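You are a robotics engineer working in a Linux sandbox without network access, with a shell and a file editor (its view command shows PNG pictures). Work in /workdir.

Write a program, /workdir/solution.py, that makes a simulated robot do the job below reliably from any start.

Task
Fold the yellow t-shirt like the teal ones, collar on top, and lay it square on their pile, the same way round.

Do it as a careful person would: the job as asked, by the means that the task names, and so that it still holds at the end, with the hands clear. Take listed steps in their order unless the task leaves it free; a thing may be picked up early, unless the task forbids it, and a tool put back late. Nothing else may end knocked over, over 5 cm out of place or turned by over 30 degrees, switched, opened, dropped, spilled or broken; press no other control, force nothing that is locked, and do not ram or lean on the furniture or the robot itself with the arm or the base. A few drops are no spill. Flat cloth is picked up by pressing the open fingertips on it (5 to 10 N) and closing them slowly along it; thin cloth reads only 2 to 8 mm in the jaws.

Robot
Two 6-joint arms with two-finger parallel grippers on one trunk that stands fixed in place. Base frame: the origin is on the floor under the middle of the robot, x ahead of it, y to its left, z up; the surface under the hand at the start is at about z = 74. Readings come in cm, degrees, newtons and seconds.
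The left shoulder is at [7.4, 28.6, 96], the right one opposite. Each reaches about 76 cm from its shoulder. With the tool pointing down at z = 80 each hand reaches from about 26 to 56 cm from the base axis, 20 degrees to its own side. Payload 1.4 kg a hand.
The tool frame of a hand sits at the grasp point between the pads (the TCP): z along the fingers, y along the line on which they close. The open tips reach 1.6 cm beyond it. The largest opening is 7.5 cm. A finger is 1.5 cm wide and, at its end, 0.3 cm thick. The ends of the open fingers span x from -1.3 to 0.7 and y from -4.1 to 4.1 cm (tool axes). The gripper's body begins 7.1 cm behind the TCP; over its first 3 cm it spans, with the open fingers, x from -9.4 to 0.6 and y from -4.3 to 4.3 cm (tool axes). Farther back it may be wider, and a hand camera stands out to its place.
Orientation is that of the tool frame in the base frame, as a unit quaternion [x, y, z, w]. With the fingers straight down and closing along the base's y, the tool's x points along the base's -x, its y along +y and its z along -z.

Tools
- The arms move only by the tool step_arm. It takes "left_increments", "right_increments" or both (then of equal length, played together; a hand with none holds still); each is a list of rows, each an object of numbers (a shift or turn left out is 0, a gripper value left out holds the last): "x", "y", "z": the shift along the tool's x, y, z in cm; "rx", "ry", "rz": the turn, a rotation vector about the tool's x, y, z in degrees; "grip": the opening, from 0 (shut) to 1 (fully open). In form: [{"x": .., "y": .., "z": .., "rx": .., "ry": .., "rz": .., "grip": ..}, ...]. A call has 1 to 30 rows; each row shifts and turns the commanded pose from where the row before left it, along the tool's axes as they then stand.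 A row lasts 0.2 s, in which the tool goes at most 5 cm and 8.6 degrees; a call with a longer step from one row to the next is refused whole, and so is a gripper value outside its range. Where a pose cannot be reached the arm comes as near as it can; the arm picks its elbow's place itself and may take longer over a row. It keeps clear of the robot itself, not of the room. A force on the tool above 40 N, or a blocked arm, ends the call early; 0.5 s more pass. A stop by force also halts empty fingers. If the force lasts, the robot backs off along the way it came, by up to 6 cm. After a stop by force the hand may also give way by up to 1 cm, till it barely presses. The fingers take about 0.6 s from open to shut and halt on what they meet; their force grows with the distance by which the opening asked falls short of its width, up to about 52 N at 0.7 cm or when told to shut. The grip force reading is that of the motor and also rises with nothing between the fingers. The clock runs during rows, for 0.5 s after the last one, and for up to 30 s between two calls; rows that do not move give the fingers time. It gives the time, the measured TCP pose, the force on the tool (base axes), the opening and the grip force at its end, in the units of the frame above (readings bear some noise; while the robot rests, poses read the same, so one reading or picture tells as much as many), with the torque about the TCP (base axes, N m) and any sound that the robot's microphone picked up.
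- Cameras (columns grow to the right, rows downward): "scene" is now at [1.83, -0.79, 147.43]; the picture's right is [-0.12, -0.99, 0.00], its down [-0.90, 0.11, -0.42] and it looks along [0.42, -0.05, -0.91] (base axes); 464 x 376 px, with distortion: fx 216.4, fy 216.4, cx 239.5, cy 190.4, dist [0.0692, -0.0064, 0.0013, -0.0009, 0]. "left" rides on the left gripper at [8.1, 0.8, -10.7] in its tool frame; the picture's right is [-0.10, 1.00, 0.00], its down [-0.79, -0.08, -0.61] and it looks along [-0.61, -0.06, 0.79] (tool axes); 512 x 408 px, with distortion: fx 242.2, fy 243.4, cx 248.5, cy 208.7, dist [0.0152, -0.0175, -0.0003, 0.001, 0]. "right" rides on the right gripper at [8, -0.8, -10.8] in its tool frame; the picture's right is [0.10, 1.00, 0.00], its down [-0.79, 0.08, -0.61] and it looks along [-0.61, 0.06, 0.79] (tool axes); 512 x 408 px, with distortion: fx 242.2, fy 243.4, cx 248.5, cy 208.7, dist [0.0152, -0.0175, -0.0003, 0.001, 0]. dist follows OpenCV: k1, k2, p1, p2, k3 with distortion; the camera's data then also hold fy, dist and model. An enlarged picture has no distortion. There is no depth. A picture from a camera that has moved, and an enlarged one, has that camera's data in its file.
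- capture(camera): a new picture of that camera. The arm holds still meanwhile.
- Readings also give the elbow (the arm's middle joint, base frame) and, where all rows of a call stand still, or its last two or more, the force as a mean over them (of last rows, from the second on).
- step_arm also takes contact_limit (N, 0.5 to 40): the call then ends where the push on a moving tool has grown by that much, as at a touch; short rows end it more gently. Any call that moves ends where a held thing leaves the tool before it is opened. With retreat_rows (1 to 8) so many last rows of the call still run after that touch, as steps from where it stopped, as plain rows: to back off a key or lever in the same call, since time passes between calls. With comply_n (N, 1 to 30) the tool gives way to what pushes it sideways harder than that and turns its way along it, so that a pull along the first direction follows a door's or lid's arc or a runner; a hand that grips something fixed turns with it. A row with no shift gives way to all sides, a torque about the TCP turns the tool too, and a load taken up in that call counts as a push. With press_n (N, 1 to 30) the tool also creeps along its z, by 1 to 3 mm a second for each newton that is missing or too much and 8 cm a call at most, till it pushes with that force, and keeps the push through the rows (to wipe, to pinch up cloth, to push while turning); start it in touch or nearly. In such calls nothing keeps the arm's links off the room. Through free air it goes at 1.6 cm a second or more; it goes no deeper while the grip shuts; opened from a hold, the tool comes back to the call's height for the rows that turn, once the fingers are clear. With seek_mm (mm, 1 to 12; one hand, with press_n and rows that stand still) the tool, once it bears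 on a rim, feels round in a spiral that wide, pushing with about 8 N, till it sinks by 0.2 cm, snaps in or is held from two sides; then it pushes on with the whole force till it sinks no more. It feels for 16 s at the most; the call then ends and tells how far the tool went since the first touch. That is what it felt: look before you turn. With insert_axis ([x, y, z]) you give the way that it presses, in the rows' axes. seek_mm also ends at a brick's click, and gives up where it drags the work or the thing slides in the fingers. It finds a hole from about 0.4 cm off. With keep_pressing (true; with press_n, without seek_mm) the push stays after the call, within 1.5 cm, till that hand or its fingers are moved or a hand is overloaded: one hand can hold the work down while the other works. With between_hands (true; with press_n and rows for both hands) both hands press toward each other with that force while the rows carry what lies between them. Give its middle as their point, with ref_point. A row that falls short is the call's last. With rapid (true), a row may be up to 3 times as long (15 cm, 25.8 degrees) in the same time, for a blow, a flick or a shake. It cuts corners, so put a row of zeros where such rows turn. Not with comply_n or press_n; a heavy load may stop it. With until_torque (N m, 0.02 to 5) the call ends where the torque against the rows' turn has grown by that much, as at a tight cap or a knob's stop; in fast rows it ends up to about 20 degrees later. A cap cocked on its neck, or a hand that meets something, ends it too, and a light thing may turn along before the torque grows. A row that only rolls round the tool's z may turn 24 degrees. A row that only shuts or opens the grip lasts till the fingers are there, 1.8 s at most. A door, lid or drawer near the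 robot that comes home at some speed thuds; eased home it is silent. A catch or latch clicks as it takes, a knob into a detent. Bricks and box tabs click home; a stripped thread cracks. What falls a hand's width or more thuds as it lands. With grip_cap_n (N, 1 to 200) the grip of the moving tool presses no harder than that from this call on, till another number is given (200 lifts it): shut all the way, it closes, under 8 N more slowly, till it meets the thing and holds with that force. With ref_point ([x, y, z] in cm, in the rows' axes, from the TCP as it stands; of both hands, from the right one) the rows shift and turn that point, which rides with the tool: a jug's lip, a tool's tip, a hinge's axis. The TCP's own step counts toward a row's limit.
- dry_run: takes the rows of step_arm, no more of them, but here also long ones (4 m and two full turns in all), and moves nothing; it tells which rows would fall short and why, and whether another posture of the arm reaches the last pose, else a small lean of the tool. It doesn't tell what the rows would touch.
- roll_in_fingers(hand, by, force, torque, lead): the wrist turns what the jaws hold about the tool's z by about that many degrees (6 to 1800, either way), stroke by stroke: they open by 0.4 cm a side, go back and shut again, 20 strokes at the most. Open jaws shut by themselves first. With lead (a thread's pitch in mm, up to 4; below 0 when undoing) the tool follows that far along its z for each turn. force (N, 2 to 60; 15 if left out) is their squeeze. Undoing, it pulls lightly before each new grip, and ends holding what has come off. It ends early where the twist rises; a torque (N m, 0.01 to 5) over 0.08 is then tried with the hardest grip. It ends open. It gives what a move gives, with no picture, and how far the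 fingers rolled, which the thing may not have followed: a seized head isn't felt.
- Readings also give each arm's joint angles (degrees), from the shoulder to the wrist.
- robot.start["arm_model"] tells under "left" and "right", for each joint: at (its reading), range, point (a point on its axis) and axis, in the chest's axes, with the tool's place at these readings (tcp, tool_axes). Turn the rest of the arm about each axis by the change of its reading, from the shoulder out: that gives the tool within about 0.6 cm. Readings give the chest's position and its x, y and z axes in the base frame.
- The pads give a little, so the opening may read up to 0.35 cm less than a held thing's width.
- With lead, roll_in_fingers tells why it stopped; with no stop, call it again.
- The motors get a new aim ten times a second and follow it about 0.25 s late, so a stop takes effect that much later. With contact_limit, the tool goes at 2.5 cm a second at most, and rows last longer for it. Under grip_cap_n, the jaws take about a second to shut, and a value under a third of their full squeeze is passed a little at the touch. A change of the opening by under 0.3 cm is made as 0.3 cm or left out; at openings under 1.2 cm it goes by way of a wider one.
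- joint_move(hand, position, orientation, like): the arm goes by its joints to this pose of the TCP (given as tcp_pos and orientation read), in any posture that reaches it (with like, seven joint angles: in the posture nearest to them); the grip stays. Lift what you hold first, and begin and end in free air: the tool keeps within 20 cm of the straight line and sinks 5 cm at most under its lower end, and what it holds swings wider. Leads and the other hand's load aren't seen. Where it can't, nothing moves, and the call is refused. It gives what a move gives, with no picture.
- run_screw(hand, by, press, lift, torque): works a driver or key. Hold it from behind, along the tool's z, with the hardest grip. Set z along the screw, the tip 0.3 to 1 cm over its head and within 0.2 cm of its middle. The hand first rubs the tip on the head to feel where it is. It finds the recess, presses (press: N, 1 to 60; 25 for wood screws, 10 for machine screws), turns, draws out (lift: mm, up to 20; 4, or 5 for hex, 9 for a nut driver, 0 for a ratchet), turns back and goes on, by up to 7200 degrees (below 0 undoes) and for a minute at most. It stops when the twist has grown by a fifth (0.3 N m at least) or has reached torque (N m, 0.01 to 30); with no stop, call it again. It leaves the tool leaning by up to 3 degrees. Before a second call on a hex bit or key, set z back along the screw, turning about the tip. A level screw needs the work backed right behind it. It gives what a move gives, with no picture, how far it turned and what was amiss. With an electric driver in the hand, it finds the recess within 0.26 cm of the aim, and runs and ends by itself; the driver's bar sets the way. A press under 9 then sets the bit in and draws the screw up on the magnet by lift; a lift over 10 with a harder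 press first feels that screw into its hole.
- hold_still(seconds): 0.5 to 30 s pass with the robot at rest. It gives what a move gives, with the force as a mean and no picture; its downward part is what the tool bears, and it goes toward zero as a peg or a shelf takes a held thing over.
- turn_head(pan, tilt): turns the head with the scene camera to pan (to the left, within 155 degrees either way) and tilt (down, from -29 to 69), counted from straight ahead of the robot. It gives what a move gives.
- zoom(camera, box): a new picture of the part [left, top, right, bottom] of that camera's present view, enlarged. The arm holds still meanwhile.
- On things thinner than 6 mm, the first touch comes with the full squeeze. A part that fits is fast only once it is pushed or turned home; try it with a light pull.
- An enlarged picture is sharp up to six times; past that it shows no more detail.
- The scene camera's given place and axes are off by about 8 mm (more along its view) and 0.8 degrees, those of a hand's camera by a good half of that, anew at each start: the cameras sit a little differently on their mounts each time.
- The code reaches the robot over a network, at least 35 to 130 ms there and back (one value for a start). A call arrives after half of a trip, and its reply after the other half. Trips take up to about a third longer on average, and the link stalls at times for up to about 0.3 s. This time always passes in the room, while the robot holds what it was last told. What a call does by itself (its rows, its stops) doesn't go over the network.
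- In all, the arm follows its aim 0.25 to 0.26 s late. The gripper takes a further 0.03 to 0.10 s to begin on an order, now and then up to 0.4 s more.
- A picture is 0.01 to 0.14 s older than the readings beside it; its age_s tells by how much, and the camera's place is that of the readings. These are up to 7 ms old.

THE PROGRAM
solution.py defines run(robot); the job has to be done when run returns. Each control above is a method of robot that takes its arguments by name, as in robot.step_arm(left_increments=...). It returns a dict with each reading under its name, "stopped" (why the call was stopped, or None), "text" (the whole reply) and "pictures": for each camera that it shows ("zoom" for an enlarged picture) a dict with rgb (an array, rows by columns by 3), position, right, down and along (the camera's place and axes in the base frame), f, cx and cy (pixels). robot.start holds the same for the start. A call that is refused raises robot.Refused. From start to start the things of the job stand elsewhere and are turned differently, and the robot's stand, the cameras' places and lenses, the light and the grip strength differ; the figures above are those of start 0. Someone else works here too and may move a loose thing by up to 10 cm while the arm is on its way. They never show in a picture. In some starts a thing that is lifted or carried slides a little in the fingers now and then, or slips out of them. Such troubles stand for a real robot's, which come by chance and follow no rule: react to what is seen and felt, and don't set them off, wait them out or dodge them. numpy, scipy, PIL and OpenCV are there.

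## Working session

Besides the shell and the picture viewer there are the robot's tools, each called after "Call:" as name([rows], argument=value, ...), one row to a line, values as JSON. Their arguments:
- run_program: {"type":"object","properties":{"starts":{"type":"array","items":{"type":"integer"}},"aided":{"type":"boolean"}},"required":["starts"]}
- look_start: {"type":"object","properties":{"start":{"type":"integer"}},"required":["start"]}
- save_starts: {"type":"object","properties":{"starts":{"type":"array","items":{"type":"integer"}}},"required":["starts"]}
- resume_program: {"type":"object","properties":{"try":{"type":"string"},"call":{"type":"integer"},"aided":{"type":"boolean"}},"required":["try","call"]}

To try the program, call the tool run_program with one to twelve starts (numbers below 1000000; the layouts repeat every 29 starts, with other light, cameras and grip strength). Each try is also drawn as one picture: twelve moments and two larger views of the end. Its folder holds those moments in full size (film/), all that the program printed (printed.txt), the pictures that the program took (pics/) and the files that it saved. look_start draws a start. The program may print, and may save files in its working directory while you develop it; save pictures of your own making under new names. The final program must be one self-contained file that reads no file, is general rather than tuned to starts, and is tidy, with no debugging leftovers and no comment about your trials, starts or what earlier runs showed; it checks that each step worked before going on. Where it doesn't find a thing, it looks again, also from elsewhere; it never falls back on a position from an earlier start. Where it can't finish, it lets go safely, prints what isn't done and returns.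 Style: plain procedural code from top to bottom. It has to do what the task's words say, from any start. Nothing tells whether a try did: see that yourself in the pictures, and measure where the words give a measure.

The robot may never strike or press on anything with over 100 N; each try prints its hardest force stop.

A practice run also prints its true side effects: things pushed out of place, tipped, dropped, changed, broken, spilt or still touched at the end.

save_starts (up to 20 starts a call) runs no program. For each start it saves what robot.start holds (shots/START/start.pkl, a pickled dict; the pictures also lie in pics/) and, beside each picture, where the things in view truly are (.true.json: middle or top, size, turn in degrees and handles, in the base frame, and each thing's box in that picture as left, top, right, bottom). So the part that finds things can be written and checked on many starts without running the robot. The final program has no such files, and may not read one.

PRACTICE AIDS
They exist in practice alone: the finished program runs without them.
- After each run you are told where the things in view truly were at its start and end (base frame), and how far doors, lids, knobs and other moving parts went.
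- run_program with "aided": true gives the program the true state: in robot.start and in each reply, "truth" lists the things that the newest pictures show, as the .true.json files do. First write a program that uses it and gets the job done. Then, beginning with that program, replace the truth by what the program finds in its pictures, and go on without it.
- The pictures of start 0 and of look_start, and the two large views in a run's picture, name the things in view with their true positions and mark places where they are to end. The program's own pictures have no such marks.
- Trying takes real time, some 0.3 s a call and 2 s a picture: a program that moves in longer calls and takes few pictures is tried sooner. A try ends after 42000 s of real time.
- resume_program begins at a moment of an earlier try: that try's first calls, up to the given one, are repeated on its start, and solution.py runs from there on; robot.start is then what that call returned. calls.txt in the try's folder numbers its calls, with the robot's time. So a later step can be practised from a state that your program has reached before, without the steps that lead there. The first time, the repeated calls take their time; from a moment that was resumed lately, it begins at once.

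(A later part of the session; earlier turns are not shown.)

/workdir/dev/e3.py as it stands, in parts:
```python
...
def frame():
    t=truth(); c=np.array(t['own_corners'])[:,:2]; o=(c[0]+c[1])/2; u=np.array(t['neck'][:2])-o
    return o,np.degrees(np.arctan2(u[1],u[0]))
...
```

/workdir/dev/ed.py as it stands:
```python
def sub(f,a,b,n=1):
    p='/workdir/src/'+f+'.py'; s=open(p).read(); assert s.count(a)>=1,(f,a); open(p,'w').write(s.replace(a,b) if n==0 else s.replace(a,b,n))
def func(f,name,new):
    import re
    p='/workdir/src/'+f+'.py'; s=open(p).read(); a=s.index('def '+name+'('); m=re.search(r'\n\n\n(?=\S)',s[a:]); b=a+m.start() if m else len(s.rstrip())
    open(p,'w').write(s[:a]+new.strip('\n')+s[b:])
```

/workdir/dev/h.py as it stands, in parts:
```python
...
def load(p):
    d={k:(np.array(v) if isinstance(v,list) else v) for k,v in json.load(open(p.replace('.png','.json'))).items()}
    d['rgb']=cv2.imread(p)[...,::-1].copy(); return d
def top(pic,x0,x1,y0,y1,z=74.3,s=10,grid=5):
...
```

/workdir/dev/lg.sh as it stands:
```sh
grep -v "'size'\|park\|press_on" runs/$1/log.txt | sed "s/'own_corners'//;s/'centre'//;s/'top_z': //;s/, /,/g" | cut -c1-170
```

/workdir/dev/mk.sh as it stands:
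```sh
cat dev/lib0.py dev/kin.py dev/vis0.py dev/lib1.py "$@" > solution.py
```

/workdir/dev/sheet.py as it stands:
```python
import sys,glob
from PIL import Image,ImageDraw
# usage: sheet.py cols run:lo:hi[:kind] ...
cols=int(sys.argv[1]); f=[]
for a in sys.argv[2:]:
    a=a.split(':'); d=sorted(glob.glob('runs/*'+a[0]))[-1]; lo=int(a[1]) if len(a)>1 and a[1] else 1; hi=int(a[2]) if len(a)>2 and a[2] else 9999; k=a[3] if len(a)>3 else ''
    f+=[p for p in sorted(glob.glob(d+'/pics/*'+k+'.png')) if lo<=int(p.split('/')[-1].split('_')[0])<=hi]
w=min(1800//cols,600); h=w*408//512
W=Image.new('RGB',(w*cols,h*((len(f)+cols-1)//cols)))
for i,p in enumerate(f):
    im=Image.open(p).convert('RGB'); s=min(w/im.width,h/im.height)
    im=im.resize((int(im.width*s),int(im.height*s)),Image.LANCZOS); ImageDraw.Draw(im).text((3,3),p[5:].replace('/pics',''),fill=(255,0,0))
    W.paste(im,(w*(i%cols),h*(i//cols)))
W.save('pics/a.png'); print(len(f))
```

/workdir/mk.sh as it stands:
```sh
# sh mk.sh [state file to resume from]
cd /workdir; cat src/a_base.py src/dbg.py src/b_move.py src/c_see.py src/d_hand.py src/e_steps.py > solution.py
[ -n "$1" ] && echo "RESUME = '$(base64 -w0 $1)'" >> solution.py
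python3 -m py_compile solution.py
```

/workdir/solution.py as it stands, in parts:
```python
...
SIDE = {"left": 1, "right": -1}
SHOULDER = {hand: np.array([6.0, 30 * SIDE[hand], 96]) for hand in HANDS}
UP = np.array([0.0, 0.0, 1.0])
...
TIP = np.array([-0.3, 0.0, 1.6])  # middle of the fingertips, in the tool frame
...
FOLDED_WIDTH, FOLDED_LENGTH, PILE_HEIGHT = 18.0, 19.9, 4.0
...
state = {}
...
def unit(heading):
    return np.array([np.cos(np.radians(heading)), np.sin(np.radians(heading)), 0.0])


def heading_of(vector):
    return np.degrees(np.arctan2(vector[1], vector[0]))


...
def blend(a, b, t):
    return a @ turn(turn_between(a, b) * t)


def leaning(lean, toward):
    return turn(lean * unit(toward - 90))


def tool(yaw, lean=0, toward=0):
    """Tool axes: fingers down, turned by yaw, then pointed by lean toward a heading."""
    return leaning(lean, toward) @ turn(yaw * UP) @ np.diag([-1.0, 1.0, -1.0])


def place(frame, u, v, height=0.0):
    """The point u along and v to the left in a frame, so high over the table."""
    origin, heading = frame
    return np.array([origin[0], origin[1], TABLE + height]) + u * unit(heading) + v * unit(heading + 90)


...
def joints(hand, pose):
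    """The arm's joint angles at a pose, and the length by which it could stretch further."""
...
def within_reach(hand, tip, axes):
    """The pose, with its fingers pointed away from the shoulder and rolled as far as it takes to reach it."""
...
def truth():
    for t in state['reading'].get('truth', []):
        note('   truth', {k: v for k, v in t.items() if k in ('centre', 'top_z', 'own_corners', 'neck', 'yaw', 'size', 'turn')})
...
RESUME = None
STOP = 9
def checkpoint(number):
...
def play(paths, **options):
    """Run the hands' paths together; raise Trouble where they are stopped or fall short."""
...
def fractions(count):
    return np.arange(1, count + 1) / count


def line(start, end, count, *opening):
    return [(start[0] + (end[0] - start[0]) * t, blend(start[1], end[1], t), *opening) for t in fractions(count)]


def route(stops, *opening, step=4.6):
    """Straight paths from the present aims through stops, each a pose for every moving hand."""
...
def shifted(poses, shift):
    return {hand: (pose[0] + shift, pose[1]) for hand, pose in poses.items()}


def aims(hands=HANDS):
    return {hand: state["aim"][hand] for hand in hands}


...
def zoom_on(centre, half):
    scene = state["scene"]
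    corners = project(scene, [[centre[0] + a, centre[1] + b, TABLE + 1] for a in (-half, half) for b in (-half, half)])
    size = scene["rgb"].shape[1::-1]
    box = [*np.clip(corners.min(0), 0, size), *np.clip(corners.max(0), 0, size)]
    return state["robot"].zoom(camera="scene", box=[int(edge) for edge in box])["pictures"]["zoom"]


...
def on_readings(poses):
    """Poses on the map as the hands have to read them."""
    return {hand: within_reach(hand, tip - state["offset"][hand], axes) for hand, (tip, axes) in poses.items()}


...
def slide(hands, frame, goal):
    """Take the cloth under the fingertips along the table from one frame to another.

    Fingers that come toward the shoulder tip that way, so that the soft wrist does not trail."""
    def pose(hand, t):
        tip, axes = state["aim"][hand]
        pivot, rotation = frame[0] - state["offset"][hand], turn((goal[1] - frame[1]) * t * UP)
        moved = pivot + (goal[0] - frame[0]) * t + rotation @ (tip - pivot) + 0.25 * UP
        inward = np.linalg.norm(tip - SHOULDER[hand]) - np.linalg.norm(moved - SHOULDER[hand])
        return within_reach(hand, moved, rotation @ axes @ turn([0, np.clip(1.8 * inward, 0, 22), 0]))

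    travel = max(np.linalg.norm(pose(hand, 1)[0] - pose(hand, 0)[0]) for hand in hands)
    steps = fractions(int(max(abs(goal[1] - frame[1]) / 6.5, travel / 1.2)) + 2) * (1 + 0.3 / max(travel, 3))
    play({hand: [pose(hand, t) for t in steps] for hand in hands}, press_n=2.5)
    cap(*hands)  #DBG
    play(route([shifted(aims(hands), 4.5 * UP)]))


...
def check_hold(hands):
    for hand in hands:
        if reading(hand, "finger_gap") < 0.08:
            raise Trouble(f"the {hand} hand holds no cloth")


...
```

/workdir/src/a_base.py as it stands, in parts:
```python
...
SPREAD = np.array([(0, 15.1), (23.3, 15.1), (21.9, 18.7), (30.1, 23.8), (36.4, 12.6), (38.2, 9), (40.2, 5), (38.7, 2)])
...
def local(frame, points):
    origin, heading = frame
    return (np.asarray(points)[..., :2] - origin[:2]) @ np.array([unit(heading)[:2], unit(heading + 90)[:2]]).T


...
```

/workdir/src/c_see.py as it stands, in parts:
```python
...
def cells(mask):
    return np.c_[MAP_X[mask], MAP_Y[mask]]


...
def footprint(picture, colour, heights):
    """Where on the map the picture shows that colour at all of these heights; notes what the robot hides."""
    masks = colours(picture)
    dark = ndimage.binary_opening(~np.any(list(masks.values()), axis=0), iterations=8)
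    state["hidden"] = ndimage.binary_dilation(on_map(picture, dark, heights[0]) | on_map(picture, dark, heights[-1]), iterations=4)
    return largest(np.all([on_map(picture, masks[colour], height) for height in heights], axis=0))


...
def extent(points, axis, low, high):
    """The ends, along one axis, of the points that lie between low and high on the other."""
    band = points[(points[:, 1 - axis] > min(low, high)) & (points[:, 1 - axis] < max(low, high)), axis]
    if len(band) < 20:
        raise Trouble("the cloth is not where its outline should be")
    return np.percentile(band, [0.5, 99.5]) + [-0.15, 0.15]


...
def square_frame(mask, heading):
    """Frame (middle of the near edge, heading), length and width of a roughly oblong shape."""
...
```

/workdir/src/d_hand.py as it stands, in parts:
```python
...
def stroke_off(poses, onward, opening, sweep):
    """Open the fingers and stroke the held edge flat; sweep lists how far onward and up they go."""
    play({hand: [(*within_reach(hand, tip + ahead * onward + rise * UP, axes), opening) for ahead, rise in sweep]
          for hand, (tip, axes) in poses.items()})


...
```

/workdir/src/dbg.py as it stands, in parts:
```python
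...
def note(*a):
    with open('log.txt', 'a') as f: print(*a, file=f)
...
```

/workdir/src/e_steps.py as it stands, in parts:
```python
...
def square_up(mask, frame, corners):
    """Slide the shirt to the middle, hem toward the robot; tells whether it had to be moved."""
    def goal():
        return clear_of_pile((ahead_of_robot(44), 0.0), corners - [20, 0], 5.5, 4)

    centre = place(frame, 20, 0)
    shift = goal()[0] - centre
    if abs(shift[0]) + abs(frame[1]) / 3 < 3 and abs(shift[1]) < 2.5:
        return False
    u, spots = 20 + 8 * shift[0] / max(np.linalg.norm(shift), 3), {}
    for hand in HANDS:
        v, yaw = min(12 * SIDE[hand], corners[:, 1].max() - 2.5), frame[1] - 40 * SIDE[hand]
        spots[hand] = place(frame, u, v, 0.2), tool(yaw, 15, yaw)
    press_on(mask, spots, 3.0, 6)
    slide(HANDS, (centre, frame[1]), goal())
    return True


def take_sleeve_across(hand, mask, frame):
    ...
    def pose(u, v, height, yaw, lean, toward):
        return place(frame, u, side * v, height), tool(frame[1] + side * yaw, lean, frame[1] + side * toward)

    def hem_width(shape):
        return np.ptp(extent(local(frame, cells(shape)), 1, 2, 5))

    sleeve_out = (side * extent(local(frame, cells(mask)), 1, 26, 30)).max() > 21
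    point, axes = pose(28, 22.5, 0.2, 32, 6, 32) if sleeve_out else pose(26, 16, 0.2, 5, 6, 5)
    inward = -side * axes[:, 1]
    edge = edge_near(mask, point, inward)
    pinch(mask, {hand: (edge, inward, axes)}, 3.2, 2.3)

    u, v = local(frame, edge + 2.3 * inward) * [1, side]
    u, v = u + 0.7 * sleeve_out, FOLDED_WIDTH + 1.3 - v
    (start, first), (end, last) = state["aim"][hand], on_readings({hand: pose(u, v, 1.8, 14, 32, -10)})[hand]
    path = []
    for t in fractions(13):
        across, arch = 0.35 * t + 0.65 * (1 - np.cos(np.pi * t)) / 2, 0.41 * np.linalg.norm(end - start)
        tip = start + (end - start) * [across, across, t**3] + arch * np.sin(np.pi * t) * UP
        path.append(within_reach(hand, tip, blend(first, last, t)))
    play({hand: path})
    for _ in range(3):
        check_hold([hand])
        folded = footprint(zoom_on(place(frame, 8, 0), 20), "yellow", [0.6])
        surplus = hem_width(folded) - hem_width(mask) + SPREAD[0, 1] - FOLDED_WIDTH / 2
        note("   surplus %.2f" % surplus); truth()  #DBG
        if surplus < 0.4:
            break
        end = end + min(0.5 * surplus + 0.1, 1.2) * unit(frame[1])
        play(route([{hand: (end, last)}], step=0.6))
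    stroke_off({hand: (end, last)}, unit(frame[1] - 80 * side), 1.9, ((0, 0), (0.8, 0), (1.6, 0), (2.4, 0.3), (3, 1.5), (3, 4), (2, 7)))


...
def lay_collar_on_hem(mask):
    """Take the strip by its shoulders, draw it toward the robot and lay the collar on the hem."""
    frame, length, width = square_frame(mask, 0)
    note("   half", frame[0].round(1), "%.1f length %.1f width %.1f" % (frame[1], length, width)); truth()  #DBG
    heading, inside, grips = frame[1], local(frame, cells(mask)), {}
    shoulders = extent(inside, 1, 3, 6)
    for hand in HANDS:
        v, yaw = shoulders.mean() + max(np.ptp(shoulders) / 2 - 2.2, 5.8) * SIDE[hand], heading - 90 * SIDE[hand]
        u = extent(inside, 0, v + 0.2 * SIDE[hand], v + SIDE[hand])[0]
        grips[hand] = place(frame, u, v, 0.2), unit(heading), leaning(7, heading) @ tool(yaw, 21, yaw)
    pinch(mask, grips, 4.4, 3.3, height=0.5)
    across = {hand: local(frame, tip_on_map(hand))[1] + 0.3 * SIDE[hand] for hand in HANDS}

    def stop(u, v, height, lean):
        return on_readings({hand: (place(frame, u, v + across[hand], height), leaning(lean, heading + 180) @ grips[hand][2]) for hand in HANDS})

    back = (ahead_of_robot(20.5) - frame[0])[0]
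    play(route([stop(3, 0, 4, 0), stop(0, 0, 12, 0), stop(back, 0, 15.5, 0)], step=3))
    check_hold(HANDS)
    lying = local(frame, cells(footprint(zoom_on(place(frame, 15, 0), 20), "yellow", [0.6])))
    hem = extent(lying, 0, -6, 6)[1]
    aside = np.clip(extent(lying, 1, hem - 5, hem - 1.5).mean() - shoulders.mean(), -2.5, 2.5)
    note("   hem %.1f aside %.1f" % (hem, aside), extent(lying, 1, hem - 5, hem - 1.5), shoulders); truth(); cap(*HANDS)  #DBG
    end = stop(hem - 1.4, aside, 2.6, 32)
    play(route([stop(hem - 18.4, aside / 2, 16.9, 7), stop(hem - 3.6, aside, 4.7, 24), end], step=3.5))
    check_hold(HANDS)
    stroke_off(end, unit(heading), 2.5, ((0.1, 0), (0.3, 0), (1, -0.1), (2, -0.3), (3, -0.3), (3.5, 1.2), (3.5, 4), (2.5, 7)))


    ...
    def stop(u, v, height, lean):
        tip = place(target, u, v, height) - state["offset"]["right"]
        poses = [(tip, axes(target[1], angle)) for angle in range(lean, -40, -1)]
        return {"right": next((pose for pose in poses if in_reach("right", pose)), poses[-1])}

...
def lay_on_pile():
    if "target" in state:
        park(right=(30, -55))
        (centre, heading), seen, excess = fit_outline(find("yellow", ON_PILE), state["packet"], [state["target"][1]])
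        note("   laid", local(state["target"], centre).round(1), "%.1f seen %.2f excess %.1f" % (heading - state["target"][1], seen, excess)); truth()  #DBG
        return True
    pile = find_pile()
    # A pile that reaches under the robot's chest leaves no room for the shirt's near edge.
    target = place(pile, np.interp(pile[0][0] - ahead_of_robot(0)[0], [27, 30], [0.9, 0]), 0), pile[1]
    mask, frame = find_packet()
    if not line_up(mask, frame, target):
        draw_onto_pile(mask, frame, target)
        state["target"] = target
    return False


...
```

View /workdir/pics/a.png

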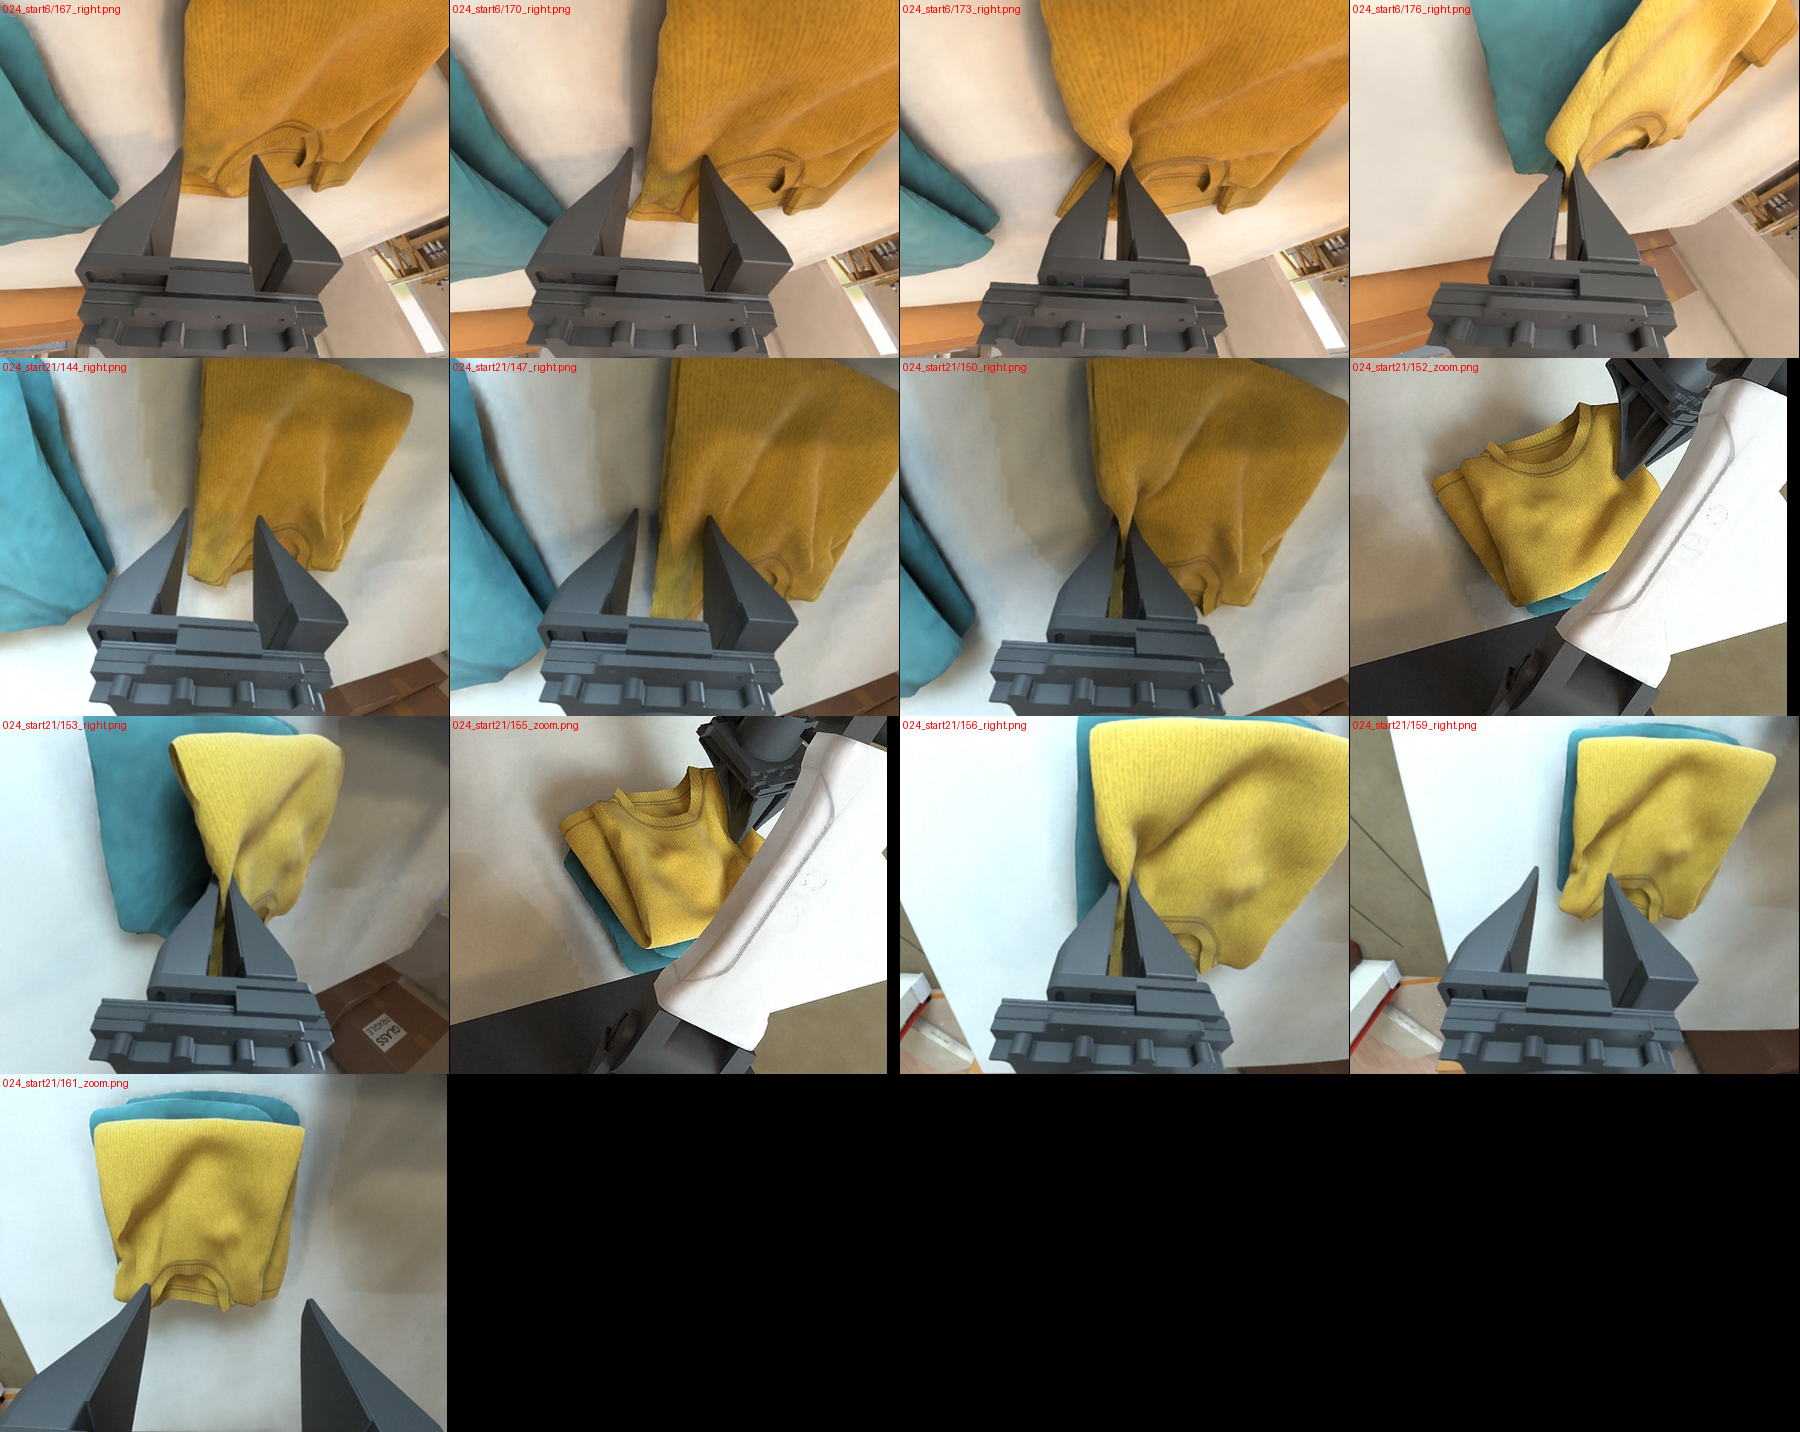

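```bash
cd /workdir && python3 - <<'E'
exec(open('/workdir/dev/ed.py').read())
s=open('/workdir/src/e_steps.py').read(); a=s.index('    u, v = u + 0.7 * sleeve_out'); b=s.index('    for _ in range(3):\n        check_hold([hand])')
open('/workdir/src/e_steps.py','w').write(s[:a]+'''    u, v = u + 0.4 * sleeve_out, FOLDED_WIDTH + 1.3 - v
    (start, first), (over, last) = state["aim"][hand], on_readings({hand: pose(u - 3.2, v + 2.8, 2.2, 14, 32, -10)})[hand]
    end, path = on_readings({hand: pose(u, v, 1.8, 14, 32, -10)})[hand][0], []
    for t in fractions(12):
        across, arch = 0.35 * t + 0.65 * (1 - np.cos(np.pi * t)) / 2, 0.43 * np.linalg.norm(over - start)
        tip = start + (over - start) * [across, across, t**3] + arch * np.sin(np.pi * t) * UP
        path.append(within_reach(hand, tip, blend(first, last, t)))
    play({hand: path}); zoom_on(place(frame, 16, 0), 22); truth(); path = []  #DBG
    play({hand: path + line((over, last), (end, last), 5)})
'''+s[b:])
sub('e_steps','1, 2, 5))','1, 1, 8))')
sub('e_steps','stop(0, 0, 12, 0), stop(back, 0, 15.5, 0)]','stop(0, 0, 12, -8), stop(back, 0, 15.5, -22)]')
sub('e_steps','stop(hem - 18.4, aside / 2, 16.9, 7)','stop(hem - 18.4, aside / 2, 16.9, 0)')
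sub('e_steps','stop(hem - 1.4, aside, 2.6, 32)','stop(hem - 1.9, aside, 2.6, 32)')
sub('e_steps','stop(hem - 3.6, aside, 4.7, 24)','stop(hem - 4.1, aside, 4.7, 24)')
sub('e_steps','[27, 30], [0.9, 0]','[26.5, 28.5], [0.7, 0]')
sub('e_steps','frame[1] - 40 * SIDE[hand]','frame[1] - 15 * SIDE[hand]')
sub('d_hand','play(route([shifted(aims(hands), 4.5 * UP)]))','play(route([{hand: (tip + [0, SIDE[hand], 4.5], axes) for hand, (tip, axes) in aims(hands).items()}], step=3))')
sub('dbg','STOP = 9','STOP = 2')
E
sh mk.sh runs/024_start6/state_017.8_1.z; python3 - <<'E'
import sys; sys.path.insert(0,'/workdir')
from solution import *
def W(h,tip,axes):
    tip,axes=within_reach(h,np.array(tip),axes); w=tip-axes@(TIP+[4.41,0,16.64]); az=heading_of(w-SHOULDER[h]); ac=unit(az+90); f=axes[:,2]; l=f-ac*(f@ac); l/=np.linalg.norm(l)
    back=[tip+axes@[-9.1,s*4.3,-10] for s in(-1,0,1)]
    return w,w-7.39*l,np.array(back)
for name,a,b in (('sq6',([36,5.8,74.5],tool(-40,9,-40)),([35.4,-10.9,74.5],tool(40,9,40))),
  ('sq ok',([37.7,11.6,74.5],tool(-40,5,-40)),([37.7,-11.6,74.5],tool(40,5,40))),
  ('sq new',([36,5.8,74.5],tool(-15,9,-15)),([35.4,-10.9,74.5],tool(15,9,15))),
  ('turn1 end',([49.6,6.6,74.5],tool(-90,15,-90)),([38.4,-6.4,74.5],tool(0,-7,0))),
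  ('turn2 end',([53.5,5,74.5],tool(-90,15,-90)),([38.5,-4.8,74.5],tool(0,-7,0))),
  ('half',([28.6,4,74.5],leaning(7,0)@tool(-90,21,-90)),([30,-7,74.5],leaning(7,0)@tool(90,21,90)))):
    A,B=W('left',*a),W('right',*b); print(name,'wrist',np.linalg.norm(A[0]-B[0]).round(1),'pitch',np.linalg.norm(A[1]-B[1]).round(1),'backs',np.linalg.norm(A[2][:,None]-B[2],axis=2).min().round(1), joints('left',within_reach('left',np.array(a[0]),a[1])))
E
```

```text
sq6 wrist 15.2 pitch 16.5 backs 0.8 (array([ 38.92557817,  39.89829041, 102.63214603,  28.47112003,
        89.831933  ,  -1.06119696]), np.float64(14.755560638938448))
sq ok wrist 20.0 pitch 20.6 backs 6.1 (array([ 30.76126102,  39.80810891, 102.99286822,  32.2635607 ,
        89.19824944,  -9.20418563]), np.float64(14.869429245366753))
sq new wrist 16.1 pitch 17.3 backs 4.6 (array([ 38.18609493,  39.86429076, 102.65505049,  29.19706072,
        93.5311505 ,  22.93030892]), np.float64(14.762780027230257))
turn1 end wrist 14.6 pitch 14.2 backs 4.2 (array([ 27.450734  ,  59.17544154,  65.50915165,  48.27385604,
        76.72188661, -61.728647  ]), np.float64(5.17393702992198))
turn2 end wrist 13.7 pitch 12.8 backs 3.2 (array([ 27.04025194,  71.63779736,  40.83396692,  59.58271415,
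        76.65947793, -62.14563998]), np.float64(1.4343475130471077))
half wrist 16.5 pitch 20.1 backs 1.8 (array([ 48.87344348,  25.02167936, 131.69481301,   2.87434271,
        81.37275536, -40.86964643]), np.float64(24.993221776464548))
```

Call:
resume_program(try="024_start6", call=20, aided=true)

```text
start 6: the program ran to its end; ended at 40 s after 24 calls; force stops 0; side effects: none; picture: runs/025_start6/film.png
truly, at the start (base frame, cm): yellow t-shirt middle [50.0, -5.0, 74.2], its own corners (two of the hem, then the upper outer ends) [[27.2, -16.3, 74.2], [32.3, 13.3, 74.2], [63.9, 16.0, 74.3], [56.0, -29.4, 74.3]], the middle of its top edge [67.7, -8.1, 74.2], 100% lying open; folded teal t-shirt middle [44.4, -46.3, 77.0], turned -61.0 degrees; folded teal t-shirt middle [43.5, -46.2, 75.0], turned -63.0 degrees
truly, at the end (base frame, cm): yellow t-shirt middle [51.1, -4.1, 74.4], its own corners (two of the hem, then the upper outer ends) [[28.8, -13.3, 74.2], [33.7, 12.7, 75.8], [58.2, -6.4, 75.5], [57.3, -26.4, 74.1]], the middle of its top edge [69.2, -5.6, 74.2], 86% lying open; folded teal t-shirt middle [44.4, -46.3, 77.0], turned -61.0 degrees; folded teal t-shirt middle [43.5, -46.2, 75.0], turned -63.0 degrees
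```

```bash
cd /workdir; sh dev/lg.sh 025_start6; python3 dev/sheet.py 4 025_start6:24:999:zoom 025_start6:28:999:left 024_start21:28:33:left
```

```text
== step 1 at 18.8
   before [26.  -0.4 74. ] -0.2 seen 1.00 excess 0.2
   truth {: [44.9,-0.1,74.2],74.7,: [[24.6,-15.1,74.2],[24.5,14.9,74.2],[55.1,22.9,74.2],[54.9,-23.1,74.3]],'neck': [62.9,-0.1,74.2]}
   after seen 0.48 excess 7.2
   locate left [ 1.01 -0.08  0.66  1.46  1.2  -3.01] share 1.00 157 [ 0.01 -0.12  0.  ]
  196  26.2 pinch l [53.79 20.49 74.24] err [-0.51  0.22  0.5 ] 1.1deg F [0.3,1.6,7.4] gap 0.31 39.6 
  263  29.2 take_sleeve_across l [51.38  1.3  76.25] err [0.02 0.16 0.05] 0.5deg F [-0.8,-0.2,1.1] gap 0.31 40.0 
   truth {: [44.9,-1.4,74.4],77.5,: [[24.9,-15.1,74.2],[24.2,11.3,75.8],[52.8,2.6,77.5],[55.5,-22.3,74.2]],'neck': [62.9,0.9,74.2]}
  302  30.9 take_sleeve_across l [54.49 -1.63 75.84] err [-0.06  0.03  0.04] 0.3deg F [-3.6,2.7,0.8] gap 0.31 39.7 
   surplus 3.75
   truth {: [47.5,-3.4,74.4],77.1,: [[26.0,-14.3,74.2],[28.8,12.0,75.8],[56.0,-0.3,77.1],[55.3,-25.3,74.1]],'neck': [65.7,-3.5,74.2]}
  334  32.3 take_sleeve_across l [55.69 -1.72 75.89] err [-0.06 -0.05  0.09] 0.4deg F [-3.1,1.5,1.6] gap 0.31 39.4 
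   surplus 3.62
   truth {: [48.4,-3.7,74.4],77.1,: [[26.5,-14.1,74.2],[30.0,12.0,75.8],[57.0,-0.7,77.1],[55.5,-26.0,74.1]],'neck': [66.5,-4.4,74.2]}
  368  33.6 take_sleeve_across l [57.02 -1.72 75.84] err [ 0.07 -0.05  0.04] 0.5deg F [-3.7,1.7,1.3] gap 0.31 40.0 
   surplus 3.31
   truth {: [49.6,-3.8,74.4],77.1,: [[27.6,-13.8,74.2],[31.4,12.1,75.8],[58.3,-0.7,77.1],[56.0,-26.3,74.1]],'neck': [67.5,-4.8,74.2]}
  410  35.0 take_sleeve_across l [58.12 -1.79 75.84] err [-0.03 -0.12  0.04] 0.5deg F [-4.7,2.4,0.8] gap 0.31 40.1 
  470  37.2 stroke_off l [58.33 -3.75 82.55] err [-0.16 -0.11 -0.25] 0.2deg F [2.7,-1.9,0.1] gap 1.91 0.0 
== step 1 at 40.0
   before [33.1  1.5 74. ] -10.5 seen 0.65 excess 0.2
   truth {: [51.1,-4.1,74.4],76.2,: [[28.8,-13.3,74.2],[33.7,12.7,75.8],[58.2,-6.4,75.5],[57.3,-26.4,74.1]],'neck': [69.2,-5.6,74.2]}
   after seen 0.87 excess 1.5
12
```

View /workdir/pics/a.png

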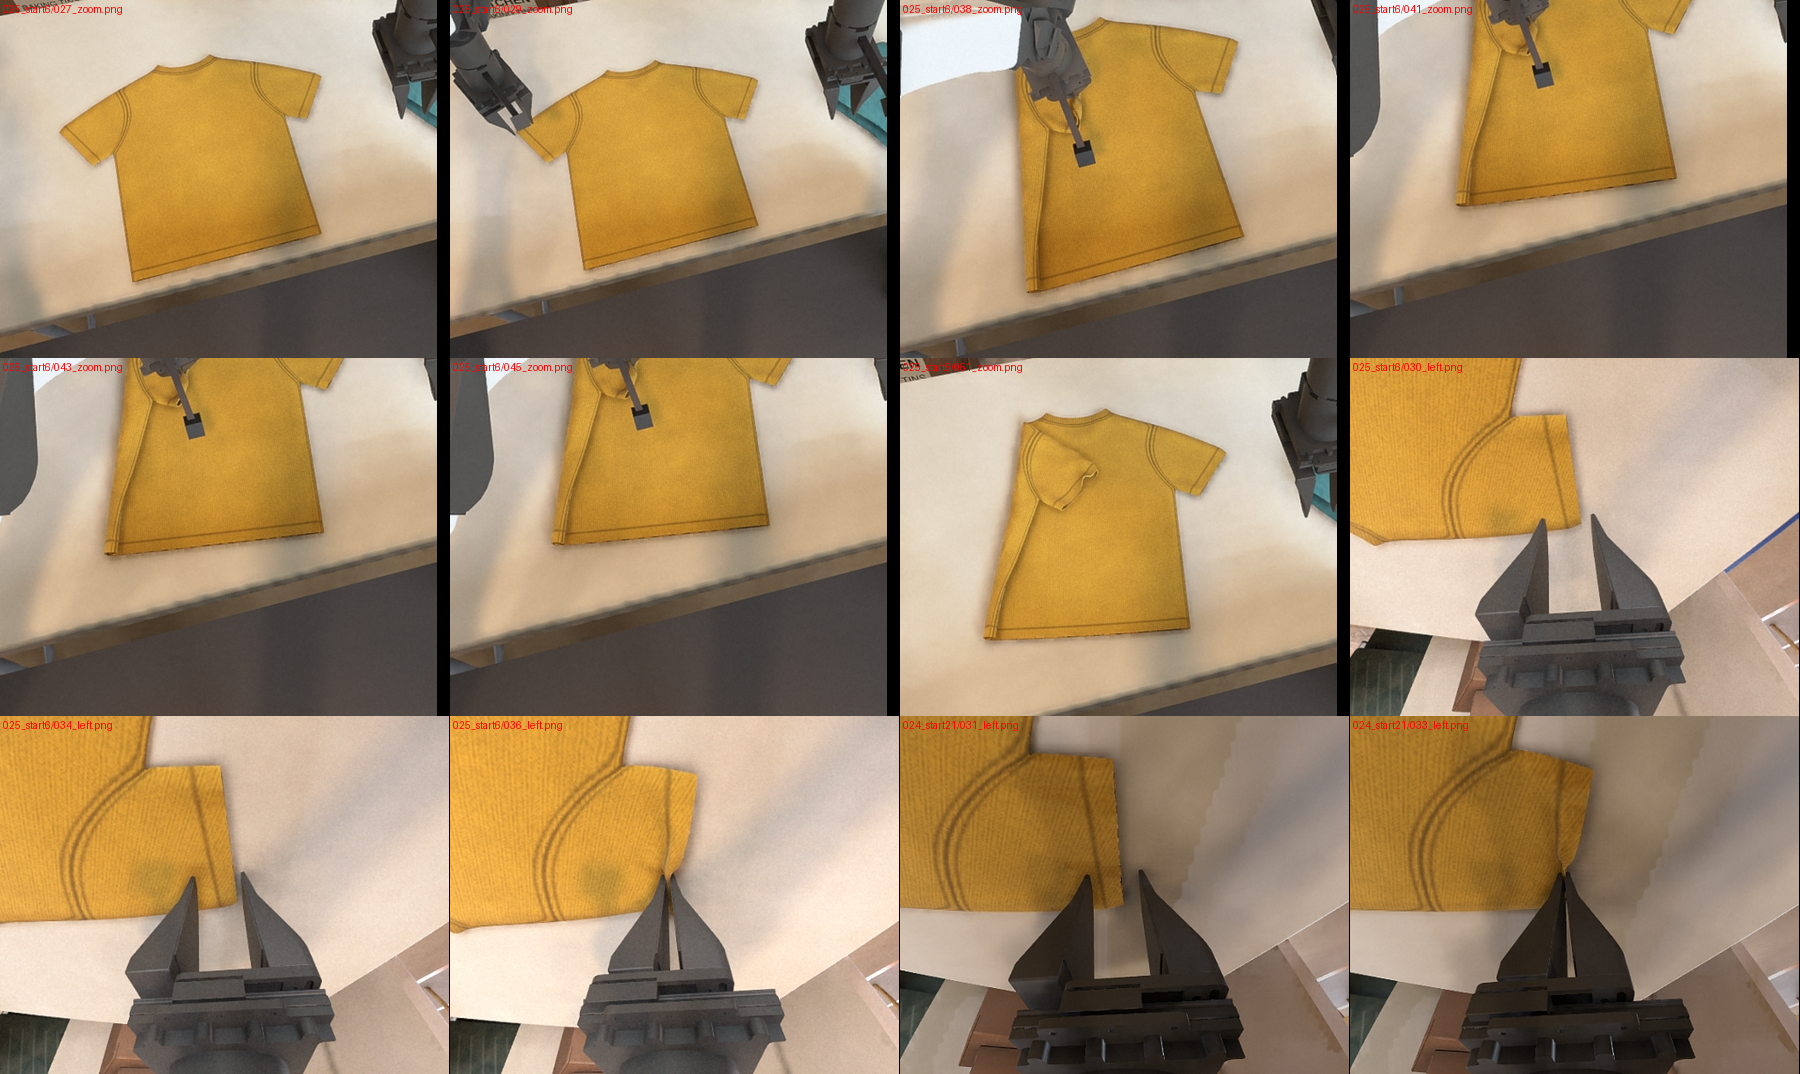

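```bash
cd /workdir && python3 - <<'E'
exec(open('/workdir/dev/ed.py').read())
s=open('/workdir/src/e_steps.py').read(); a=s.index('    u, v = u + 0.4 * sleeve_out'); b=s.index('    stroke_off({hand: (end, last)}')
open('/workdir/src/e_steps.py','w').write(s[:a]+'''    u, v = u + 0.5 * sleeve_out, FOLDED_WIDTH + 1.3 - v
    (start, first), (end, last), path = state["aim"][hand], on_readings({hand: pose(u, v, 1.8, 14, 32, -10)})[hand], []
    for t in fractions(14):
        across, arch = 0.35 * t + 0.65 * (1 - np.cos(np.pi * t)) / 2, 0.42 * np.linalg.norm(end - start)
        tip = start + (end - start) * [across, across, t**3] + arch * np.sin(np.pi * t) * UP
        tip += np.interp(t, [0, 0.15, 0.45, 0.78, 1], [0, -1.5, -2.3, 0.3, 0]) * unit(frame[1])
        path.append(within_reach(hand, tip, blend(first, last, t)))
    for n in (7, 4): play({hand: path[:n]}); zoom_on(place(frame, 16, 0), 22); truth(); path = path[n:]  #DBG
    play({hand: path})
    check_hold([hand])
    folded = footprint(zoom_on(place(frame, 16, 0), 22), "yellow", [0.6])
    surplus = hem_width(folded) - hem_width(mask) + SPREAD[0, 1] - FOLDED_WIDTH / 2
    note("   surplus %.2f" % surplus); truth()  #DBG
'''+s[b:])
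sub('dbg','STOP = 2','STOP = 3')
E
sh mk.sh runs/024_start6/state_017.8_1.z
```

```text
(no output)
```

Call:
resume_program(try="024_start6", call=20, aided=true)

```text
start 6: the program ran to its end; ended at 55 s after 41 calls; force stops 0; side effects: none; picture: runs/026_start6/film.png
truly, at the start (base frame, cm): yellow t-shirt middle [50.0, -5.0, 74.2], its own corners (two of the hem, then the upper outer ends) [[27.2, -16.3, 74.2], [32.3, 13.3, 74.2], [63.9, 16.0, 74.3], [56.0, -29.4, 74.3]], the middle of its top edge [67.7, -8.1, 74.2], 100% lying open; folded teal t-shirt middle [44.4, -46.3, 77.0], turned -61.0 degrees; folded teal t-shirt middle [43.5, -46.2, 75.0], turned -63.0 degrees
truly, at the end (base frame, cm): yellow t-shirt middle [46.3, 1.1, 74.7], its own corners (two of the hem, then the upper outer ends) [[26.6, -5.4, 74.7], [26.5, 6.0, 74.7], [57.0, -3.2, 75.4], [56.2, 6.8, 76.3]], the middle of its top edge [63.9, 1.5, 74.2], 52% lying open; folded teal t-shirt middle [44.4, -46.3, 77.0], turned -61.0 degrees; folded teal t-shirt middle [43.5, -46.2, 75.0], turned -63.0 degrees
```

```bash
cd /workdir; sh dev/lg.sh 026_start6; python3 dev/sheet.py 4 026_start6:30:999:zoom
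```

```text
== step 1 at 18.8
   before [26.  -0.4 74. ] -0.2 seen 1.00 excess 0.2
   truth {: [44.9,-0.1,74.2],74.7,: [[24.6,-15.1,74.2],[24.5,14.9,74.2],[55.1,22.9,74.2],[54.9,-23.1,74.3]],'neck': [62.9,-0.1,74.2]}
   after seen 0.49 excess 6.0
   locate left [ 0.99 -0.02  0.7   1.44  1.29 -2.84] share 1.00 156 [ 0.06 -0.12  0.04]
  119  26.5 pinch l [53.66 20.59 74.22] err [-0.56  0.27  0.41] 1.3deg F [0.9,1.7,9.0] gap 0.31 51.9 
  167  28.5 take_sleeve_across l [52.49  9.25 83.28] err [-0.01  0.01  0.03] 0.3deg F [-3.5,0.8,0.0] gap 0.31 52.3 
   truth {: [45.0,-0.4,74.9],84.5,: [[25.0,-15.0,74.2],[24.3,14.9,75.0],[54.0,10.7,84.5],[55.6,-22.2,74.2]],'neck': [62.9,1.0,74.2]}
  218  30.0 take_sleeve_across l [54.51  1.29 80.68] err [-0.31 -0.08  0.16] 0.5deg F [-3.7,2.5,-0.5] gap 0.31 52.0 
   truth {: [45.2,-1.9,74.7],81.8,: [[25.0,-15.0,74.2],[25.1,6.4,74.6],[56.1,2.8,81.8],[55.6,-22.2,74.2]],'neck': [62.9,1.0,74.2]}
  255  31.2 take_sleeve_across l [54.57 -1.78 75.89] err [-0.01  0.08  0.09] 0.3deg F [0.0,0.2,0.8] gap 0.31 52.1 
   surplus -1.68
   truth {: [45.4,-2.4,74.5],77.1,: [[25.0,-14.9,74.2],[25.7,6.2,74.8],[56.1,-0.3,77.1],[55.6,-22.3,74.1]],'neck': [63.1,0.8,74.2]}
  323  33.6 stroke_off l [55.08 -3.87 82.43] err [ 0.16 -0.04 -0.37] 0.3deg F [-1.2,0.0,-0.7] gap 1.91 0.1 
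== step 1 at 36.4
   before [26.6  0.  74. ] -0.2 seen 0.61 excess 0.2
   truth {: [45.8,-2.8,74.4],76.8,: [[25.1,-14.8,74.2],[26.3,6.3,74.7],[56.6,-4.9,75.7],[55.6,-22.8,74.2]],'neck': [63.5,-0.2,74.2]}
   after seen 0.80 excess 0.2
== step 2 at 36.4
   before [26.6  0.  74. ] -0.1 seen 0.79 excess 0.3
   truth {: [45.8,-2.8,74.4],76.8,: [[25.1,-14.8,74.2],[26.3,6.3,74.7],[56.6,-4.9,75.7],[55.6,-22.8,74.2]],'neck': [63.5,-0.2,74.2]}
   after seen 0.51 excess 10.8
   locate right [ 2.05 -0.94 -0.26 -1.25  0.77 -3.22] share 1.00 144 [-0.33  0.1  -0.26]
  433  44.7 pinch r [ 53.57 -20.27  74.36] err [-0.13 -0.42  0.44] 1.3deg F [-2.4,-1.7,5.8] gap 0.28 51.6 
  465  46.7 take_sleeve_across r [52.11 -8.75 83.22] err [ 0.07  0.01 -0.3 ] 0.4deg F [-1.9,-1.0,-0.3] gap 0.28 50.8 
   truth {: [45.6,-2.0,75.2],84.2,: [[24.9,-14.7,74.6],[26.3,6.3,74.7],[56.3,-5.2,75.6],[54.2,-10.2,84.0]],'neck': [63.4,-0.7,74.2]}
  491  48.2 take_sleeve_across r [54.45 -1.04 80.71] err [ 0.05 -0.13  0.04] 0.4deg F [-2.9,-3.1,0.2] gap 0.28 50.9 
   truth {: [45.8,-0.5,75.0],81.7,: [[25.4,-5.3,74.7],[26.3,6.3,74.7],[56.4,-5.2,75.3],[56.5,-2.4,81.6]],'neck': [63.4,-0.7,74.2]}
  521  49.7 take_sleeve_across r [54.46  2.36 75.86] err [0.27 0.04 0.06] 0.4deg F [0.8,0.9,2.3] gap 0.28 51.4 
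   surplus -0.90
   truth {: [46.0,0.2,74.7],77.5,: [[26.0,-5.2,74.7],[26.4,6.2,74.7],[56.3,-4.6,75.5],[56.6,1.0,76.8]],'neck': [63.5,-0.5,74.2]}
  570  52.1 stroke_off r [54.7   4.2  82.77] err [ 0.16 -0.09 -0.03] 0.5deg F [1.5,1.7,-0.1] gap 1.88 0.1 
== step 2 at 54.6
   before [65.4  8.5 74. ] -177.8 seen 0.57 excess 0.5
   truth {: [46.3,1.1,74.7],77.0,: [[26.6,-5.4,74.7],[26.5,6.0,74.7],[57.0,-3.2,75.4],[56.2,6.8,76.3]],'neck': [63.9,1.5,74.2]}
   after seen 0.63 excess 0.4
10
```

View /workdir/pics/a.png

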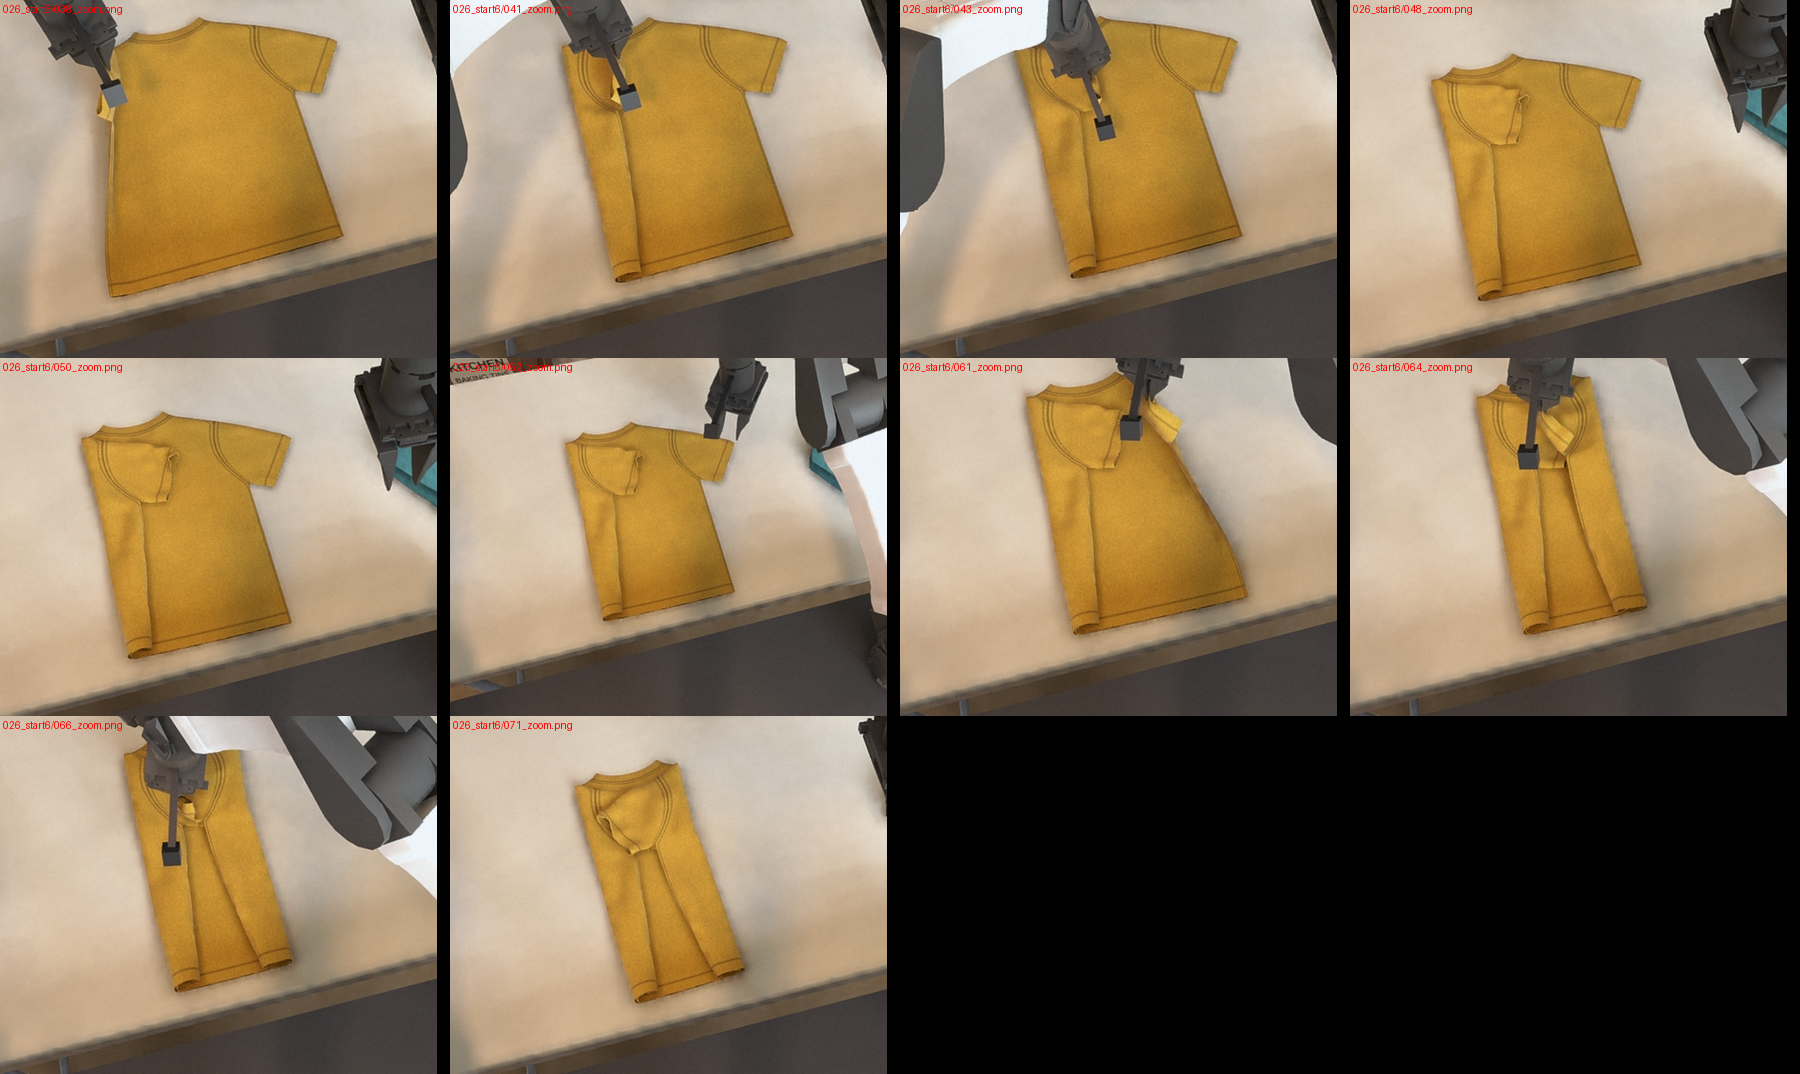

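```bash
cd /workdir && cat > dev/w.py <<'E'
exec(open('/workdir/dev/h.py').read())
ims=[]
for a in sys.argv[1:]:
    r,n=a.split(':'); p=load(glob.glob(f'runs/{r}/pics/{int(n):03d}_*.png')[0]); m=footprint(p,'yellow',[0.8])
    fr,L,W=square_frame(m,0); q=local(fr,cells(m))
    print(a,'L %.1f'%L,'hd %.1f'%fr[1],[round(float(np.ptp(extent(q,1,u-.5,u+.5))),1) for u in np.arange(2,L-3,4)])
    c=cells(m).mean(0); ims.append(top(p,c[0]-23,c[0]+23,c[1]-17,c[1]+17,74.8,12)[:550,:405])
cv2.imwrite('pics/a.png',np.hstack(ims)[...,::-1])
E
python3 dev/w.py 026_start6:48 026_start6:71 024_start21:41 024_start21:60
```

```text
026_start6:48 L 38.9 hd -7.5 [22.3, 22.5, 22.6, 22.7, 22.7, 22.6, 27.9, 30.5, 29.7]
026_start6:71 L 38.6 hd 3.7 [15.4, 15.6, 15.8, 15.9, 15.9, 15.9, 15.9, 16.1, 16.6]
024_start21:41 L 38.6 hd -7.0 [23.9, 24.2, 24.2, 24.0, 23.9, 23.6, 28.8, 31.5, 29.8]
024_start21:60 L 38.2 hd 0.6 [17.9, 17.7, 17.3, 17.1, 17.1, 17.1, 16.9, 17.1, 17.3]
```

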